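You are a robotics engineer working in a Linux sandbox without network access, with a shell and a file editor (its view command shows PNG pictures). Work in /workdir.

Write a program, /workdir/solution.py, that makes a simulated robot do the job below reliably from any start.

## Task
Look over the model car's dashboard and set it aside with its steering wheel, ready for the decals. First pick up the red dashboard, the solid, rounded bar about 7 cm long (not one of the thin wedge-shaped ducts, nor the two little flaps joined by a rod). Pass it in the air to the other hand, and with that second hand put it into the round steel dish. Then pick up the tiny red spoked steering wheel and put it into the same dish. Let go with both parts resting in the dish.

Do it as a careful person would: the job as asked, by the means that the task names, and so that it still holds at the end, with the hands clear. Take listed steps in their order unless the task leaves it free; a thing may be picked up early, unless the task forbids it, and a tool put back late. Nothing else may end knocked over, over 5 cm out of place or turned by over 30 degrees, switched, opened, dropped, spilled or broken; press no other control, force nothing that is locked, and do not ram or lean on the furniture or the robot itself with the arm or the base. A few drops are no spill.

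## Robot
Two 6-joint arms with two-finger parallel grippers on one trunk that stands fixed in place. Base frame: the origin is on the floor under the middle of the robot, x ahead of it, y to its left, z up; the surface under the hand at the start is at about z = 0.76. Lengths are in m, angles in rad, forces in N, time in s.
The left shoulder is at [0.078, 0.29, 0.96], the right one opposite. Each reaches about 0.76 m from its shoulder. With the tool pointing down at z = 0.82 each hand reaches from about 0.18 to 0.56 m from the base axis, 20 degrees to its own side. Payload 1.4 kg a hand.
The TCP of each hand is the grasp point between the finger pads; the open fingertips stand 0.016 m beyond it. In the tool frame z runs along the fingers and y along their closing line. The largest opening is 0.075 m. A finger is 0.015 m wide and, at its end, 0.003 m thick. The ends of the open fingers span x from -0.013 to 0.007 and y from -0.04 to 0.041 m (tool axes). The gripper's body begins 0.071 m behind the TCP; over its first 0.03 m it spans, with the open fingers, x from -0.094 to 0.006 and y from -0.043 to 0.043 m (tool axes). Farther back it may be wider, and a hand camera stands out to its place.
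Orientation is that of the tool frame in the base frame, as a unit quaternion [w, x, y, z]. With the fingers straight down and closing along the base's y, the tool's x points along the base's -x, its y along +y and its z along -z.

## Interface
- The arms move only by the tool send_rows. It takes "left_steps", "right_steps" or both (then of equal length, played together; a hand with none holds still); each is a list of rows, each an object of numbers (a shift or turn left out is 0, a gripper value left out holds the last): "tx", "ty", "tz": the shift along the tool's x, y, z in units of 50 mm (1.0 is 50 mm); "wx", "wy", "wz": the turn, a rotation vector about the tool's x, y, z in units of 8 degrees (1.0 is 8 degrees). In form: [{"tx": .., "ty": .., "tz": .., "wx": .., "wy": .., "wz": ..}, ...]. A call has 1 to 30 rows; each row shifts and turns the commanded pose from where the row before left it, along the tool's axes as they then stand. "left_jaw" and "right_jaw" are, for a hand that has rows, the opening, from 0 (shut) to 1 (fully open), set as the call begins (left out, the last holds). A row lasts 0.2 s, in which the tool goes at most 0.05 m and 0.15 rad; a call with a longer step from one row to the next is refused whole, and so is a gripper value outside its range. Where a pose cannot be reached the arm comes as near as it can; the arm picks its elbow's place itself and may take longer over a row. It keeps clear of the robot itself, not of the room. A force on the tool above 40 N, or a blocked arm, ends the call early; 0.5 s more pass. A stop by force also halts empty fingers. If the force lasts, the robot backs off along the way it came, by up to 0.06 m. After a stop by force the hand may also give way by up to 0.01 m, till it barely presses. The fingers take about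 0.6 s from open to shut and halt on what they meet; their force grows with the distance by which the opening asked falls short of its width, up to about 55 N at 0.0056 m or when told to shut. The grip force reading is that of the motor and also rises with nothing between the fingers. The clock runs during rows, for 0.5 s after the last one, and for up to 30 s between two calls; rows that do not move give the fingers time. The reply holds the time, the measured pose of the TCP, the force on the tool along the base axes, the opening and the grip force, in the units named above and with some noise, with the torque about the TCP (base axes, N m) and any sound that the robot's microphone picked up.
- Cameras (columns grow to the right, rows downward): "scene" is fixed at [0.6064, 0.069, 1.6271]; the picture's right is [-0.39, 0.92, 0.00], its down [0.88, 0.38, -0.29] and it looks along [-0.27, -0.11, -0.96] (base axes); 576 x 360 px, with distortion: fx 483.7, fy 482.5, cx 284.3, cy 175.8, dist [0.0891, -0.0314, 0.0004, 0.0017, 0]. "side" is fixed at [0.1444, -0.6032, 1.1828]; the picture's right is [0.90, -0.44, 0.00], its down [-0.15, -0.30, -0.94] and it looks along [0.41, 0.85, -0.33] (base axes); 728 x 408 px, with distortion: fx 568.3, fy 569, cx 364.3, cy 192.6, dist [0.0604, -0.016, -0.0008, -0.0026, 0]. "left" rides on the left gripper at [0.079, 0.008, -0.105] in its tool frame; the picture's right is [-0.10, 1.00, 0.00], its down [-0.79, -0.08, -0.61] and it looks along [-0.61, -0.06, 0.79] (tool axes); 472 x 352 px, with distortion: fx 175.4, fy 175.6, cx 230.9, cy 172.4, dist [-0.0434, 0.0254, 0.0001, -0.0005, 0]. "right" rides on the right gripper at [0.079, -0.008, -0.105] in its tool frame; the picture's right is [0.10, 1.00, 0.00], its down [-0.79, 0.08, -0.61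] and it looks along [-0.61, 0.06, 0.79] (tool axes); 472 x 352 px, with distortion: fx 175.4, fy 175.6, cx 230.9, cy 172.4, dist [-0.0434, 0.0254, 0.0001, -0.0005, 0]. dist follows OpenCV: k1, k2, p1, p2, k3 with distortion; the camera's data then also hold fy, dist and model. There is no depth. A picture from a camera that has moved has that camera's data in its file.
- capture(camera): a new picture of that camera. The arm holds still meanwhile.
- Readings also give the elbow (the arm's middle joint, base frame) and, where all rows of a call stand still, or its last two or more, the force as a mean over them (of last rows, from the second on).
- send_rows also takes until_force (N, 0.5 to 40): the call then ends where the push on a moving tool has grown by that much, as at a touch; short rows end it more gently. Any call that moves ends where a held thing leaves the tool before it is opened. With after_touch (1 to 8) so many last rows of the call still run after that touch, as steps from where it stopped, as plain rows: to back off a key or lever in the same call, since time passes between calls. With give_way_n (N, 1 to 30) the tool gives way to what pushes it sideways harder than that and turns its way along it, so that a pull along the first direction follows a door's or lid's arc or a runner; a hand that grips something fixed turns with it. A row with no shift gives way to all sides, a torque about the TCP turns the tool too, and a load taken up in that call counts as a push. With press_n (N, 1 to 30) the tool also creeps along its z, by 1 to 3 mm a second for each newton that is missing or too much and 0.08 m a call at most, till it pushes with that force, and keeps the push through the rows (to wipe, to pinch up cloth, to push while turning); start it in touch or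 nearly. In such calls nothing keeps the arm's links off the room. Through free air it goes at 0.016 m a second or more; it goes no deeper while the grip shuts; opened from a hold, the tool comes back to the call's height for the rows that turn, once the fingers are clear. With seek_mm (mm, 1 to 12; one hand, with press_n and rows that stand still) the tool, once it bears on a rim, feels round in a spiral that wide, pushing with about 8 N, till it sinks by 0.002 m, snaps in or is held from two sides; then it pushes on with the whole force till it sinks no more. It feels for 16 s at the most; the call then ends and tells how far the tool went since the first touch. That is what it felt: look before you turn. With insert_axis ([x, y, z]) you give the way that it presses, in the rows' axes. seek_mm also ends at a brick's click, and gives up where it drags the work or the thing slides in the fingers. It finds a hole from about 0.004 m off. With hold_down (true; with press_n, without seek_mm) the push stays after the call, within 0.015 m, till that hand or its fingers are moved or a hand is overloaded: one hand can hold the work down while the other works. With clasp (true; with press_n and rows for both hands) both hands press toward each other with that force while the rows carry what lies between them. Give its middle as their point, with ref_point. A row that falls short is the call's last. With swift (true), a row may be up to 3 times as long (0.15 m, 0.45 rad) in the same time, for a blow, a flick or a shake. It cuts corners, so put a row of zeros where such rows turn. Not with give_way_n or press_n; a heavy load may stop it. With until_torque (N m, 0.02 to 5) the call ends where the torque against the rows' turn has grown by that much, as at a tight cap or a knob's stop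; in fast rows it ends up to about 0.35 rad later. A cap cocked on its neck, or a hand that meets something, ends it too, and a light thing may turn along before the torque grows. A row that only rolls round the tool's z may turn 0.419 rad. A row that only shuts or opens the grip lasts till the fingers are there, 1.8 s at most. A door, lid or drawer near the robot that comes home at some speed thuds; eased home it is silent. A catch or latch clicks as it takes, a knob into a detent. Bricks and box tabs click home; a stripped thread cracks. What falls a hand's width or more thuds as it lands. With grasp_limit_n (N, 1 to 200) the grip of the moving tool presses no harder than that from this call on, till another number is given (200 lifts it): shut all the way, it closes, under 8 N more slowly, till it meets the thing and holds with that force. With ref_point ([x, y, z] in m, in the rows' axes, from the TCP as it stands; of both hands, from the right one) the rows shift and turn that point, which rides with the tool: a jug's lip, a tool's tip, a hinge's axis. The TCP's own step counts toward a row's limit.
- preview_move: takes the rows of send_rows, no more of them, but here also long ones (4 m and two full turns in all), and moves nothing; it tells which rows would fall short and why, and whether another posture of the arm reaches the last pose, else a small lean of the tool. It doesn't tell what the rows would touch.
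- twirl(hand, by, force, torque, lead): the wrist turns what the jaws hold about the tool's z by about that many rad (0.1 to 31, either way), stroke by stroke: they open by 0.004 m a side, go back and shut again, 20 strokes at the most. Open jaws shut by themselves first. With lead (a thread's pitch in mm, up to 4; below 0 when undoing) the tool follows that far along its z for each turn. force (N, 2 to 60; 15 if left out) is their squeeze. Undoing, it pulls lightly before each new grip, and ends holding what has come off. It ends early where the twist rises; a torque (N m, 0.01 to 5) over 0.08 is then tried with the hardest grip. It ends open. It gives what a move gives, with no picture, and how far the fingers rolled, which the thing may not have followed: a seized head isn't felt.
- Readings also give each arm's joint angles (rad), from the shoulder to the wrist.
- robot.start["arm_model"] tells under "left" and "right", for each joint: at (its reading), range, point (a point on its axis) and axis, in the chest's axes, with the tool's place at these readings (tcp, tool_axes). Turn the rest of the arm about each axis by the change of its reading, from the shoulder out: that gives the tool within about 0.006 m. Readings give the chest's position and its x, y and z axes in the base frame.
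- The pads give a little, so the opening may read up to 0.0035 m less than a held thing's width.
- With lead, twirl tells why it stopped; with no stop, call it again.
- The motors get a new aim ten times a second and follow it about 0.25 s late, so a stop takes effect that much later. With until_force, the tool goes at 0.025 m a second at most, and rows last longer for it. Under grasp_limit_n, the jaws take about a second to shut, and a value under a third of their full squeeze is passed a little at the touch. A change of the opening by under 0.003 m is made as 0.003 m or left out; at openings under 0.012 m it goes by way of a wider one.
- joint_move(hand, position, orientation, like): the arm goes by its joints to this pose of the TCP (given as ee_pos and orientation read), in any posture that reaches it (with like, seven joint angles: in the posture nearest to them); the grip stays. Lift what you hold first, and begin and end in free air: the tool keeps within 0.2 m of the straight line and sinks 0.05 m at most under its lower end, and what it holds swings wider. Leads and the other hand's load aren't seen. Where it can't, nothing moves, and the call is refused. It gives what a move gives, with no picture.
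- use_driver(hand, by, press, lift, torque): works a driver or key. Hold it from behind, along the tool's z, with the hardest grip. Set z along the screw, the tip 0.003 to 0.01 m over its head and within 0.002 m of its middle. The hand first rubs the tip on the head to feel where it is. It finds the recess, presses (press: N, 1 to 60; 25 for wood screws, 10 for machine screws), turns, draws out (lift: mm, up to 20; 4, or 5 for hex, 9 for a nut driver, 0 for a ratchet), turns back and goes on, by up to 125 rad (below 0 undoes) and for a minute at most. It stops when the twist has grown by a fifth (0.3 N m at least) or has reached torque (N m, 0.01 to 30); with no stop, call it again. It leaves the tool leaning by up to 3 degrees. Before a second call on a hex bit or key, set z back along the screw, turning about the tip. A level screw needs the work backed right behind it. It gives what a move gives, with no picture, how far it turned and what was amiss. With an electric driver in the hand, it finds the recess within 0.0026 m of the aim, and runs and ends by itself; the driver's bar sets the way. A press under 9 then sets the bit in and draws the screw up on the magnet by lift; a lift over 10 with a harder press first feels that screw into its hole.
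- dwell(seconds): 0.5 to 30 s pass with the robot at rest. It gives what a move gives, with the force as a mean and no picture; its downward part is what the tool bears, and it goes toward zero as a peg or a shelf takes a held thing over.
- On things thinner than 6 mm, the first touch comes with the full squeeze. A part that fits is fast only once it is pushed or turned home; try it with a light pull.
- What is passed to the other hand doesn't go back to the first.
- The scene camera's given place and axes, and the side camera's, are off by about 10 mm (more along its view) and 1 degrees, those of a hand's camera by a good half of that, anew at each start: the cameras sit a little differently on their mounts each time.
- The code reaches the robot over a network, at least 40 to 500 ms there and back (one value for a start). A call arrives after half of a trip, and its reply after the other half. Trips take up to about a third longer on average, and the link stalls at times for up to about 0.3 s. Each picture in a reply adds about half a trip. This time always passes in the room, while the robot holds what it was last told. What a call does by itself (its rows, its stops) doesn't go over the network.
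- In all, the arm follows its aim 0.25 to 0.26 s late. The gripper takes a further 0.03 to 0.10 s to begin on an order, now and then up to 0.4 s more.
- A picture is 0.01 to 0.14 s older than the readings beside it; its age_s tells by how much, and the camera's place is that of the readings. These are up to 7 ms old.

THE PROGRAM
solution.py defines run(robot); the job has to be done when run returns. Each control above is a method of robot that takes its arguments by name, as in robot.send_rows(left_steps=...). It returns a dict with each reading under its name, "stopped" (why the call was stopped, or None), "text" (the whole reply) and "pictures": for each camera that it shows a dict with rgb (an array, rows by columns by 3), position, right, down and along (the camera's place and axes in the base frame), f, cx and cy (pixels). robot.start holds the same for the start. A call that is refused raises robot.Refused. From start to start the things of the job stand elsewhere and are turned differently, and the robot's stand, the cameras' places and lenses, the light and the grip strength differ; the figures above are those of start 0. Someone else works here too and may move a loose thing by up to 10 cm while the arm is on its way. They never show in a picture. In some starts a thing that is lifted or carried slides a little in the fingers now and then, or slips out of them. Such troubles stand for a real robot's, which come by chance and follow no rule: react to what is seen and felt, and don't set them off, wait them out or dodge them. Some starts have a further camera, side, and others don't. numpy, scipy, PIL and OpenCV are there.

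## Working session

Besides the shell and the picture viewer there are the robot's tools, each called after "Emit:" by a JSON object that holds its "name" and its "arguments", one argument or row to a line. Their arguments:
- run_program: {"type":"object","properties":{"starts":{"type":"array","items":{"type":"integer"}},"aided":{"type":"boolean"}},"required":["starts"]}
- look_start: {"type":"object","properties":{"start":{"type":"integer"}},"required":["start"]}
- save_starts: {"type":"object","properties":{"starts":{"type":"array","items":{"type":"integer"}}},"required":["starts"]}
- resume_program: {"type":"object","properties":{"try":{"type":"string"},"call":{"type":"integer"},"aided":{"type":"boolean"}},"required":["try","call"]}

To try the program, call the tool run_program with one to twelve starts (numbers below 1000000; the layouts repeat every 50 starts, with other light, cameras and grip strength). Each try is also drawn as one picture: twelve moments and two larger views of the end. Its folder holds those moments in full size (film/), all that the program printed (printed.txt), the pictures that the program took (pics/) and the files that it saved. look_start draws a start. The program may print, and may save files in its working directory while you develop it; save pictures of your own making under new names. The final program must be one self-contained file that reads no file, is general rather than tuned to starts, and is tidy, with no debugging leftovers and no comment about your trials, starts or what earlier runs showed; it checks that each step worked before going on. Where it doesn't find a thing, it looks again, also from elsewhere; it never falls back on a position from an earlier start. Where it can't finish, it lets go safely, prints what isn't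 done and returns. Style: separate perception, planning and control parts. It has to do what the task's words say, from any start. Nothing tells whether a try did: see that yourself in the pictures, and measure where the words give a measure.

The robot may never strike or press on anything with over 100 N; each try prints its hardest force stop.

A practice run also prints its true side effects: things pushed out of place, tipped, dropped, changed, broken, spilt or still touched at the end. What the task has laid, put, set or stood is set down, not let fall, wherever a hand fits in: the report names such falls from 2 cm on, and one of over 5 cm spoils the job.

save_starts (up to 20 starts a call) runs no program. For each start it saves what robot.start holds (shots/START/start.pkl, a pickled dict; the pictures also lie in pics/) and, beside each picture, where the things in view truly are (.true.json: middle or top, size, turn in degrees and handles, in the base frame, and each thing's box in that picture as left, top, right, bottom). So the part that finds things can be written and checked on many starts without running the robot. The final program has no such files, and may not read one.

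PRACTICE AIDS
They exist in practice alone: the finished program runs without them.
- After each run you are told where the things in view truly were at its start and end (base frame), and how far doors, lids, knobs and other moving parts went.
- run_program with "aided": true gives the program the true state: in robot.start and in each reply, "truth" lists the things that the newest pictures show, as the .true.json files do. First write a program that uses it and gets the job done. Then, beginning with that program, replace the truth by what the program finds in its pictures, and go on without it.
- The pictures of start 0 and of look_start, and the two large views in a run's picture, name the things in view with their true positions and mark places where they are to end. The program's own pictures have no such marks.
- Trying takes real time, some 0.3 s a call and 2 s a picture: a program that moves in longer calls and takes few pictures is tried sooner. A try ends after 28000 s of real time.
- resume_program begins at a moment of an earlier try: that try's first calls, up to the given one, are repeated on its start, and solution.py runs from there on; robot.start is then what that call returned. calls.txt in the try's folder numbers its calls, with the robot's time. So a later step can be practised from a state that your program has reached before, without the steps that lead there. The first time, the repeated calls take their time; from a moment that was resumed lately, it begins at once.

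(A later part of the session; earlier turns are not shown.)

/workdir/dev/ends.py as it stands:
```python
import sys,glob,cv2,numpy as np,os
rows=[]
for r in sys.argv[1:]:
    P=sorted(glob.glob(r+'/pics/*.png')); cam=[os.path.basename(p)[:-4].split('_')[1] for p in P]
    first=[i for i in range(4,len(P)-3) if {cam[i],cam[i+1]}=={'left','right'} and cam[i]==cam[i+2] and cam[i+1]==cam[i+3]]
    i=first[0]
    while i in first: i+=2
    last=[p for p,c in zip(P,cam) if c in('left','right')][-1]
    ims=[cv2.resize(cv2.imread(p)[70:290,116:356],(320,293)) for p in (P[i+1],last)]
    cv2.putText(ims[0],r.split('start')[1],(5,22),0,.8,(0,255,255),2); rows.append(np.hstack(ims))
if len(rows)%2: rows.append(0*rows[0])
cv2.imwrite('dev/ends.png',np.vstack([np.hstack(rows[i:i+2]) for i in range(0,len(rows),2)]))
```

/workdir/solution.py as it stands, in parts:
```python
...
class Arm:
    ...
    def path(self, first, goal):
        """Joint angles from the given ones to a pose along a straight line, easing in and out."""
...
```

Emit:
{"name": "run_program", "arguments": {
  "starts": [2001,2002,2006,2010,2012,2014,2018,2022,2025,2026,2029,2043]
}}

```text
start 2001: the program ran to its end; ended at 486 s after 264 calls; force stops 0; side effects: none; picture: runs/039_start2001/film.png
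truly, at the start (base frame, m): red dashboard middle [0.505, 0.044, 0.765], turned -57.0 degrees; steel parts dish middle [0.593, -0.028, 0.768], turned 94.0 degrees; red steering wheel middle [0.536, -0.117, 0.762], turned -136.0 degrees; steel tweezers middle [0.556, -0.25, 0.764], turned -90.0 degrees; tweezers leaf middle [0.551, -0.25, 0.763], turned to -0.0 degrees (shut 0.0, open 4.0); red cabin tub middle [0.606, 0.102, 0.771], turned -70.0 degrees
truly, at the end (base frame, m): red dashboard middle [0.593, -0.023, 0.769], turned -53.0 degrees; steel parts dish middle [0.59, -0.025, 0.768], turned 97.0 degrees; red steering wheel middle [0.578, -0.037, 0.766], turned -123.0 degrees; grey sanding stick middle [0.565, 0.45, 0.762], turned -86.0 degrees; tweezers leaf middle [0.551, -0.25, 0.763], turned to -0.0 degrees (shut 0.0, open 4.0); steel tweezers middle [0.556, -0.25, 0.764], turned -90.0 degrees; open kit box middle [0.485, -0.715, 0.784], turned 180.0 degrees; red body shell middle [0.445, -0.761, 0.782], turned -92.0 degrees; clear window piece middle [0.538, -0.689, 0.767], turned -170.0 degrees; rear silver model wheel middle [0.513, -0.737, 0.767], turned -90.0 degrees; rear model tyre middle [0.513, -0.737, 0.767], turned -90.0 degrees
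truly, parts that move: tweezers leaf turns from 0 (shut) to 4 (open) degrees: -0 at the start, -0 to -0 on the way, -0 at the end
Both parts lie in the dish.

start 2002: the program ran to its end; ended at 397 s after 222 calls; force stops 0; side effects: none; picture: runs/039_start2002/film.png
truly, at the start (base frame, m): red dashboard middle [0.552, -0.003, 0.765], turned -57.0 degrees; steel parts dish middle [0.625, -0.131, 0.768], turned -137.0 degrees; red steering wheel middle [0.573, -0.226, 0.762], turned -145.0 degrees; tweezers leaf middle [0.601, -0.3, 0.763], turned to -0.0 degrees (shut 0.0, open 4.0); steel tweezers middle [0.606, -0.3, 0.764], turned -90.0 degrees; red cabin tub middle [0.656, 0.052, 0.771], turned -70.0 degrees
truly, at the end (base frame, m): red dashboard middle [0.625, -0.157, 0.772], turned -117.0 degrees; steel parts dish middle [0.615, -0.143, 0.768], turned -135.0 degrees; red steering wheel middle [0.605, -0.163, 0.766], turned 14.0 degrees; grey sanding stick middle [0.615, 0.4, 0.762], turned -86.0 degrees; tweezers leaf middle [0.601, -0.3, 0.763], turned to -0.0 degrees (shut 0.0, open 4.0); steel tweezers middle [0.606, -0.3, 0.764], turned -90.0 degrees
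truly, parts that move: tweezers leaf turns from 0 (shut) to 4 (open) degrees: -0 at the start, -0 to -0 on the way, -0 at the end
Setback: stopped in row 12 (right hand): the held thing left the tool; the commanded pose is now the measured one.
Both parts lie in the dish.

start 2006: the program ran to its end; ended at 322 s after 153 calls; force stops 0; side effects: none; picture: runs/039_start2006/film.png
truly, at the start (base frame, m): red dashboard middle [0.467, 0.21, 0.765], turned -88.0 degrees; steel parts dish middle [0.532, -0.067, 0.768], turned -99.0 degrees; red steering wheel middle [0.378, -0.144, 0.762], turned 145.0 degrees; tweezers leaf middle [0.501, -0.2, 0.763], turned to -0.0 degrees (shut 0.0, open 4.0); steel tweezers middle [0.506, -0.2, 0.764], turned -90.0 degrees; grey sanding stick middle [0.515, 0.5, 0.762], turned -86.0 degrees
truly, at the end (base frame, m): red dashboard middle [0.537, -0.062, 0.77], turned -45.0 degrees; steel parts dish middle [0.529, -0.068, 0.768], turned -100.0 degrees; red steering wheel middle [0.518, -0.081, 0.766], turned -147.0 degrees; grey sanding stick middle [0.515, 0.5, 0.762], turned -86.0 degrees; open kit box middle [0.435, -0.665, 0.784], turned 180.0 degrees; red body shell middle [0.395, -0.711, 0.782], turned -92.0 degrees; clear window piece middle [0.488, -0.639, 0.767], turned -170.0 degrees; tweezers leaf middle [0.501, -0.2, 0.763], turned to -0.0 degrees (shut 0.0, open 4.0); rear silver model wheel middle [0.463, -0.687, 0.767], turned -90.0 degrees; rear model tyre middle [0.463, -0.687, 0.767], turned -90.0 degrees; steel tweezers middle [0.506, -0.2, 0.764], turned -90.0 degrees; front silver model wheel middle [0.505, -0.67, 0.765], turned -90.0 degrees; rear silver model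 wheel middle [0.501, -0.71, 0.767], turned -90.0 degrees; rear model tyre middle [0.501, -0.71, 0.767], turned -90.0 degrees; kit box lid middle [0.645, -0.382, 0.78], turned 0.0 degrees; front silver model wheel middle [0.485, -0.745, 0.765], turned -90.0 degrees
truly, parts that move: tweezers leaf turns from 0 (shut) to 4 (open) degrees: -0 at the start, -0 to -0 on the way, -0 at the end
Both parts lie in the dish.

start 2010: the program ran to its end; ended at 379 s after 168 calls; force stops 0; side effects: none; picture: runs/039_start2010/film.png
truly, at the start (base frame, m): red dashboard middle [0.452, 0.204, 0.765], turned 79.0 degrees; steel parts dish middle [0.567, -0.036, 0.768], turned -83.0 degrees; red steering wheel middle [0.483, -0.036, 0.762], turned 99.0 degrees; steel tweezers middle [0.556, -0.25, 0.764], turned -90.0 degrees; tweezers leaf middle [0.551, -0.25, 0.763], turned to -0.0 degrees (shut 0.0, open 4.0); red cabin tub middle [0.606, 0.102, 0.771], turned -70.0 degrees
truly, at the end (base frame, m): red dashboard middle [0.568, -0.037, 0.771], turned 136.0 degrees; steel parts dish middle [0.567, -0.036, 0.768], turned -81.0 degrees; red steering wheel middle [0.586, -0.023, 0.766], turned 133.0 degrees; tweezers leaf middle [0.551, -0.25, 0.763], turned to -0.0 degrees (shut 0.0, open 4.0); steel tweezers middle [0.556, -0.25, 0.764], turned -90.0 degrees; open kit box middle [0.485, -0.715, 0.784], turned 180.0 degrees; red body shell middle [0.445, -0.761, 0.782], turned -92.0 degrees
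truly, parts that move: tweezers leaf turns from 0 (shut) to 4 (open) degrees: -0 at the start, -0 to -0 on the way, -0 at the end
Both parts lie in the dish.

start 2012: the program ran to its end; ended at 459 s after 231 calls; force stops 0; side effects: none; picture: runs/039_start2012/film.png
truly, at the start (base frame, m): red dashboard middle [0.54, 0.059, 0.765], turned -112.0 degrees; steel parts dish middle [0.615, -0.089, 0.768], turned 47.0 degrees; red steering wheel middle [0.521, -0.234, 0.762], turned -31.0 degrees; tweezers leaf middle [0.601, -0.3, 0.763], turned to -0.0 degrees (shut 0.0, open 4.0); steel tweezers middle [0.606, -0.3, 0.764], turned -90.0 degrees; grey sanding stick middle [0.615, 0.4, 0.762], turned -86.0 degrees; turntable button middle [0.361, 0.79, 0.776], slid to -0.0 (shut 0.0, open 0.002)
truly, at the end (base frame, m): red dashboard middle [0.622, -0.088, 0.773], turned -76.0 degrees; steel parts dish middle [0.614, -0.088, 0.768], turned 48.0 degrees; red steering wheel middle [0.597, -0.087, 0.766], turned 100.0 degrees; grey sanding stick middle [0.615, 0.4, 0.762], turned -86.0 degrees; tweezers leaf middle [0.601, -0.3, 0.763], turned to -0.0 degrees (shut 0.0, open 4.0); steel tweezers middle [0.606, -0.3, 0.764], turned -90.0 degrees
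truly, parts that move: tweezers leaf turns from 0 (shut) to 4 (open) degrees: -0 at the start, -0 to -0 on the way, -0 at the end; turntable button slides from 0 (shut) to 2 (open) mm: -0 at the start, -0 to -0 on the way, -0 at the end
Setback: stopped in row 5 (left hand): the held thing left the tool; the commanded pose is now the measured one.
Both parts lie in the dish.

start 2014: the program ran to its end; ended at 415 s after 187 calls; force stops 0; side effects: none; picture: runs/039_start2014/film.png
truly, at the start (base frame, m): red dashboard middle [0.423, 0.021, 0.765], turned 47.0 degrees; steel parts dish middle [0.541, -0.1, 0.768], turned 148.0 degrees; red steering wheel middle [0.407, -0.187, 0.762], turned -23.0 degrees; tweezers leaf middle [0.501, -0.3, 0.763], turned to -0.0 degrees (shut 0.0, open 4.0); steel tweezers middle [0.506, -0.3, 0.764], turned -90.0 degrees; red cabin tub middle [0.556, 0.052, 0.771], turned -70.0 degrees; red car seat middle [0.675, 0.201, 0.771], turned -150.0 degrees; grey sanding stick middle [0.515, 0.4, 0.762], turned -86.0 degrees; small clear bag middle [0.68, -0.012, 0.763]; left-hand red intake duct middle [0.697, 0.165, 0.765], turned -52.0 degrees; kit box lid middle [0.645, -0.482, 0.78], turned 0.0 degrees; black chassis pan middle [0.717, -0.155, 0.77], turned -90.0 degrees
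truly, at the end (base frame, m): red dashboard middle [0.549, -0.1, 0.77], turned -49.0 degrees; steel parts dish middle [0.54, -0.107, 0.768], turned 147.0 degrees; red steering wheel middle [0.532, -0.118, 0.766], turned 59.0 degrees; grey sanding stick middle [0.515, 0.4, 0.762], turned -86.0 degrees; tweezers leaf middle [0.501, -0.3, 0.763], turned to -0.0 degrees (shut 0.0, open 4.0); steel tweezers middle [0.506, -0.3, 0.764], turned -90.0 degrees; steel paint stirrer middle [0.582, 0.578, 0.761], turned 0.0 degrees; turntable platter middle [0.37, 0.79, 0.789], turned to 0.0 degrees (shut 0.0, open 360.0); display turntable middle [0.359, 0.79, 0.773], turned -90.0 degrees; kit box lid middle [0.645, -0.482, 0.78], turned 0.0 degrees; open kit box middle [0.435, -0.765, 0.784], turned 180.0 degrees; yellow cement brush middle [0.601, 0.606, 0.763], turned 3.0 degrees; clear window piece middle [0.488, -0.739, 0.767], turned -170.0 degrees
truly, parts that move: tweezers leaf turns from 0 (shut) to 4 (open) degrees: -0 at the start, -0 to -0 on the way, -0 at the end; turntable platter turns from 0 (shut) to 360 (open) degrees: 0 at the start, 0 to 0 on the way, 0 at the end
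Both parts lie in the dish.

start 2018: the program ran to its end; ended at 411 s after 194 calls; force stops 0; side effects: none; picture: runs/039_start2018/film.png
truly, at the start (base frame, m): red dashboard middle [0.412, 0.086, 0.765], turned -175.0 degrees; steel parts dish middle [0.58, -0.173, 0.768], turned 6.0 degrees; red steering wheel middle [0.466, -0.206, 0.762], turned -162.0 degrees; tweezers leaf middle [0.551, -0.3, 0.763], turned to -0.0 degrees (shut 0.0, open 4.0); steel tweezers middle [0.556, -0.3, 0.764], turned -90.0 degrees; grey sanding stick middle [0.565, 0.4, 0.762], turned -86.0 degrees; turntable button middle [0.311, 0.79, 0.776], slid to -0.0 (shut 0.0, open 0.002); turntable platter middle [0.42, 0.79, 0.789], turned to 0.0 degrees (shut 0.0, open 360.0); display turntable middle [0.409, 0.79, 0.773], turned -90.0 degrees; steel paint stirrer middle [0.632, 0.578, 0.761], turned 0.0 degrees
truly, at the end (base frame, m): red dashboard middle [0.579, -0.178, 0.771], turned 117.0 degrees; steel parts dish middle [0.579, -0.177, 0.768], turned 8.0 degrees; red steering wheel middle [0.558, -0.179, 0.766], turned -160.0 degrees; grey sanding stick middle [0.565, 0.4, 0.762], turned -86.0 degrees; tweezers leaf middle [0.551, -0.3, 0.763], turned to -0.0 degrees (shut 0.0, open 4.0); steel tweezers middle [0.556, -0.3, 0.764], turned -90.0 degrees; display turntable middle [0.409, 0.79, 0.773], turned -90.0 degrees
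truly, parts that move: tweezers leaf turns from 0 (shut) to 4 (open) degrees: -0 at the start, -0 to -0 on the way, -0 at the end; turntable button slides from 0 (shut) to 2 (open) mm: -0 at the start, -0 to -0 on the way, -0 at the end; turntable platter turns from 0 (shut) to 360 (open) degrees: 0 at the start, 0 to 0 on the way, 0 at the end
Both parts lie in the dish.

start 2022: the program ran to its end; ended at 312 s after 163 calls; force stops 0; side effects: none; picture: runs/039_start2022/film.png
truly, at the start (base frame, m): red dashboard middle [0.385, 0.112, 0.765], turned -168.0 degrees; steel parts dish middle [0.549, -0.031, 0.768], turned -79.0 degrees; red steering wheel middle [0.426, -0.104, 0.762], turned -167.0 degrees; steel tweezers middle [0.506, -0.25, 0.764], turned -90.0 degrees; red cabin tub middle [0.556, 0.102, 0.771], turned -70.0 degrees; tweezers leaf middle [0.501, -0.25, 0.763], turned to -0.0 degrees (shut 0.0, open 4.0); small clear bag middle [0.68, 0.038, 0.763]; red car seat middle [0.675, 0.251, 0.771], turned -150.0 degrees; black chassis pan middle [0.717, -0.105, 0.77], turned -90.0 degrees; left-hand red intake duct middle [0.697, 0.215, 0.765], turned -52.0 degrees; red headlamp cover pair middle [0.708, 0.025, 0.761], turned -99.0 degrees
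truly, at the end (base frame, m): red dashboard middle [0.545, -0.032, 0.771], turned 140.0 degrees; steel parts dish middle [0.544, -0.031, 0.768], turned -77.0 degrees; red steering wheel middle [0.53, -0.045, 0.766], turned -107.0 degrees; grey sanding stick middle [0.515, 0.45, 0.762], turned -86.0 degrees; tweezers leaf middle [0.501, -0.25, 0.763], turned to -0.0 degrees (shut 0.0, open 4.0); steel tweezers middle [0.506, -0.25, 0.764], turned -90.0 degrees; open kit box middle [0.435, -0.715, 0.784], turned 180.0 degrees; red body shell middle [0.395, -0.761, 0.782], turned -92.0 degrees; clear window piece middle [0.488, -0.689, 0.767], turned -170.0 degrees; rear silver model wheel middle [0.463, -0.737, 0.767], turned -90.0 degrees; rear model tyre middle [0.463, -0.737, 0.767], turned -90.0 degrees; kit box lid middle [0.645, -0.432, 0.78], turned 0.0 degrees; front silver model wheel middle [0.505, -0.72, 0.765], turned -90.0 degrees
truly, parts that move: tweezers leaf turns from 0 (shut) to 4 (open) degrees: -0 at the start, -0 to -0 on the way, -0 at the end
Both parts lie in the dish.

start 2025: the program ran to its end; ended at 291 s after 163 calls; force stops 0; side effects: none; picture: runs/039_start2025/film.png
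truly, at the start (base frame, m): red dashboard middle [0.45, 0.188, 0.765], turned -46.0 degrees; steel parts dish middle [0.605, -0.021, 0.768], turned 173.0 degrees; red steering wheel middle [0.423, -0.07, 0.762], turned 75.0 degrees; grey sanding stick middle [0.565, 0.45, 0.762], turned -86.0 degrees; steel tweezers middle [0.556, -0.25, 0.764], turned -90.0 degrees; tweezers leaf middle [0.551, -0.25, 0.763], turned to -0.0 degrees (shut 0.0, open 4.0); turntable button middle [0.311, 0.84, 0.776], slid to -0.0 (shut 0.0, open 0.002); turntable platter middle [0.42, 0.84, 0.789], turned to 0.0 degrees (shut 0.0, open 360.0)
truly, at the end (base frame, m): red dashboard middle [0.601, -0.023, 0.774], turned -62.0 degrees; steel parts dish middle [0.603, -0.024, 0.768], turned 172.0 degrees; red steering wheel middle [0.59, -0.036, 0.766], turned -163.0 degrees; grey sanding stick middle [0.565, 0.45, 0.762], turned -86.0 degrees; tweezers leaf middle [0.551, -0.25, 0.763], turned to -0.0 degrees (shut 0.0, open 4.0); steel tweezers middle [0.556, -0.25, 0.764], turned -90.0 degrees; open kit box middle [0.485, -0.715, 0.784], turned 180.0 degrees; red body shell middle [0.445, -0.761, 0.782], turned -92.0 degrees
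truly, parts that move: tweezers leaf turns from 0 (shut) to 4 (open) degrees: -0 at the start, -0 to -0 on the way, -0 at the end; turntable button slides from 0 (shut) to 2 (open) mm: -0 at the start, -0 to -0 on the way, -0 at the end; turntable platter turns from 0 (shut) to 360 (open) degrees: 0 at the start, 0 to 0 on the way, 0 at the end
Both parts lie in the dish.

start 2026: the program ran to its end; ended at 372 s after 175 calls; force stops 0; side effects: none; picture: runs/039_start2026/film.png
truly, at the start (base frame, m): red dashboard middle [0.457, 0.056, 0.765], turned -21.0 degrees; steel parts dish middle [0.552, -0.119, 0.768], turned 170.0 degrees; red steering wheel middle [0.364, -0.242, 0.762], turned -46.0 degrees; tweezers leaf middle [0.501, -0.3, 0.763], turned to -0.0 degrees (shut 0.0, open 4.0); steel tweezers middle [0.506, -0.3, 0.764], turned -90.0 degrees; grey sanding stick middle [0.515, 0.4, 0.762], turned -86.0 degrees; steel paint stirrer middle [0.582, 0.578, 0.761], turned 0.0 degrees; yellow cement brush middle [0.601, 0.606, 0.763], turned 3.0 degrees; red cabin tub middle [0.556, 0.052, 0.771], turned -70.0 degrees; turntable platter middle [0.37, 0.79, 0.789], turned to 0.0 degrees (shut 0.0, open 360.0); wide green paintbrush middle [0.596, 0.633, 0.763], turned -2.0 degrees; display turntable middle [0.359, 0.79, 0.773], turned -90.0 degrees; fine blue paintbrush middle [0.601, 0.658, 0.763], turned -6.0 degrees; black chassis pan middle [0.717, -0.155, 0.77], turned -90.0 degrees; kit box lid middle [0.645, -0.482, 0.78], turned 0.0 degrees
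truly, at the end (base frame, m): red dashboard middle [0.552, -0.116, 0.774], turned -41.0 degrees; steel parts dish middle [0.552, -0.118, 0.768], turned 171.0 degrees; red steering wheel middle [0.545, -0.132, 0.766], turned 1.0 degrees; grey sanding stick middle [0.515, 0.4, 0.762], turned -86.0 degrees; tweezers leaf middle [0.501, -0.3, 0.763], turned to -0.0 degrees (shut 0.0, open 4.0); steel tweezers middle [0.506, -0.3, 0.764], turned -90.0 degrees; steel paint stirrer middle [0.582, 0.578, 0.761], turned 0.0 degrees; turntable platter middle [0.37, 0.79, 0.789], turned to 0.0 degrees (shut 0.0, open 360.0); open kit box middle [0.435, -0.765, 0.784], turned 180.0 degrees; display turntable middle [0.359, 0.79, 0.773], turned -90.0 degrees; kit box lid middle [0.645, -0.482, 0.78], turned 0.0 degrees; clear window piece middle [0.488, -0.739, 0.767], turned -170.0 degrees; red body shell middle [0.395, -0.811, 0.782], turned -92.0 degrees; yellow cement brush middle [0.601, 0.606, 0.763], turned 3.0 degrees; wide green paintbrush middle [0.596, 0.633, 0.763], turned -2.0 degrees
truly, parts that move: tweezers leaf turns from 0 (shut) to 4 (open) degrees: -0 at the start, -0 to -0 on the way, -0 at the end; turntable platter turns from 0 (shut) to 360 (open) degrees: 0 at the start, 0 to 0 on the way, 0 at the end
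Both parts lie in the dish.

start 2029: the program ran to its end; ended at 325 s after 186 calls; force stops 0; side effects: none; picture: runs/039_start2029/film.png
truly, at the start (base frame, m): red dashboard middle [0.44, 0.219, 0.765], turned -36.0 degrees; steel parts dish middle [0.534, -0.005, 0.768], turned 33.0 degrees; red steering wheel middle [0.464, -0.16, 0.762], turned 95.0 degrees; tweezers leaf middle [0.502, -0.2, 0.763], turned to -0.0 degrees (shut 0.0, open 4.0); steel tweezers middle [0.506, -0.2, 0.764], turned -90.0 degrees; grey sanding stick middle [0.515, 0.5, 0.762], turned -86.0 degrees; red cabin tub middle [0.556, 0.153, 0.771], turned -70.0 degrees
truly, at the end (base frame, m): red dashboard middle [0.537, -0.016, 0.773], turned -83.0 degrees; steel parts dish middle [0.542, -0.015, 0.768], turned 39.0 degrees; red steering wheel middle [0.561, -0.004, 0.766], turned 110.0 degrees; open kit box middle [0.435, -0.665, 0.784], turned -180.0 degrees; red body shell middle [0.395, -0.71, 0.782], turned -92.0 degrees; clear window piece middle [0.488, -0.639, 0.767], turned -170.0 degrees; tweezers leaf middle [0.502, -0.2, 0.763], turned to -0.0 degrees (shut 0.0, open 4.0); rear silver model wheel middle [0.463, -0.687, 0.767], turned -90.0 degrees; rear model tyre middle [0.463, -0.687, 0.767], turned -90.0 degrees; steel tweezers middle [0.506, -0.2, 0.764], turned -90.0 degrees; rear silver model wheel middle [0.501, -0.71, 0.767], turned -90.0 degrees; rear model tyre middle [0.501, -0.71, 0.767], turned -90.0 degrees; kit box lid middle [0.645, -0.382, 0.78], turned 0.0 degrees; front silver model wheel middle [0.485, -0.745, 0.765], turned -90.0 degrees; red cabin tub middle [0.556, 0.153, 0.771], turned -70.0 degrees
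truly, parts that move: tweezers leaf turns from 0 (shut) to 4 (open) degrees: -0 at the start, -0 to -0 on the way, -0 at the end
Both parts lie in the dish.

start 2043: the program ran to its end; ended at 333 s after 175 calls; force stops 0; side effects: none; picture: runs/039_start2043/film.png
truly, at the start (base frame, m): red dashboard middle [0.52, 0.071, 0.765], turned 172.0 degrees; steel parts dish middle [0.637, -0.064, 0.768], turned 86.0 degrees; red steering wheel middle [0.56, -0.184, 0.762], turned 73.0 degrees; turntable button middle [0.361, 0.79, 0.776], slid to -0.0 (shut 0.0, open 0.002); grey sanding stick middle [0.615, 0.4, 0.762], turned -86.0 degrees; tweezers leaf middle [0.601, -0.3, 0.763], turned to -0.0 degrees (shut 0.0, open 4.0); steel tweezers middle [0.606, -0.3, 0.764], turned -90.0 degrees; turntable platter middle [0.47, 0.79, 0.789], turned to 0.0 degrees (shut 0.0, open 360.0); display turntable middle [0.459, 0.79, 0.773], turned -90.0 degrees
truly, at the end (base frame, m): red dashboard middle [0.634, -0.065, 0.771], turned 122.0 degrees; steel parts dish middle [0.636, -0.064, 0.768], turned 89.0 degrees; red steering wheel middle [0.612, -0.067, 0.766], turned 69.0 degrees; grey sanding stick middle [0.615, 0.4, 0.762], turned -86.0 degrees; tweezers leaf middle [0.601, -0.3, 0.763], turned to -0.0 degrees (shut 0.0, open 4.0); steel tweezers middle [0.606, -0.3, 0.764], turned -90.0 degrees
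truly, parts that move: turntable button slides from 0 (shut) to 2 (open) mm: -0 at the start, -0 to -0 on the way, -0 at the end; tweezers leaf turns from 0 (shut) to 4 (open) degrees: -0 at the start, -0 to -0 on the way, -0 at the end; turntable platter turns from 0 (shut) to 360 (open) degrees: 0 at the start, 0 to 0 on the way, 0 at the end
Both parts lie in the dish.
```

```bash
cd /workdir && sed -i 's/    i=first\[0\]/    i=[k for k in first if k-1 not in first][-1]/' dev/ends.py && python dev/ends.py runs/038_* runs/039_* && python - <<'E'
import cv2,glob,numpy as np,os
im=cv2.imread('dev/ends.png'); cv2.imwrite('dev/ends.png',cv2.resize(im,None,fx=.62,fy=.62,interpolation=cv2.INTER_AREA))
P=sorted(glob.glob('runs/039_start2002/pics/*.png'))[-24:]; ims=[]
for p in P:
    im=cv2.imread(p); im=im[50:270,106:366] if 'scene' not in p else im
    im=cv2.resize(im,(200,170),interpolation=cv2.INTER_AREA); cv2.putText(im,os.path.basename(p)[:5],(3,14),0,.5,(0,255,255),1); ims.append(im)
cv2.imwrite('dev/m.png',np.vstack([np.hstack(ims[i:i+6]) for i in range(0,len(ims),6)]))
E
cmp solution.py runs/039_start2043/solution.py && echo same-as-validated; grep -c 'open(\|truth\|pickle' solution.py
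```

```text
same-as-validated
0
```

View /workdir/dev/ends.png

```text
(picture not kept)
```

View /workdir/dev/m.png

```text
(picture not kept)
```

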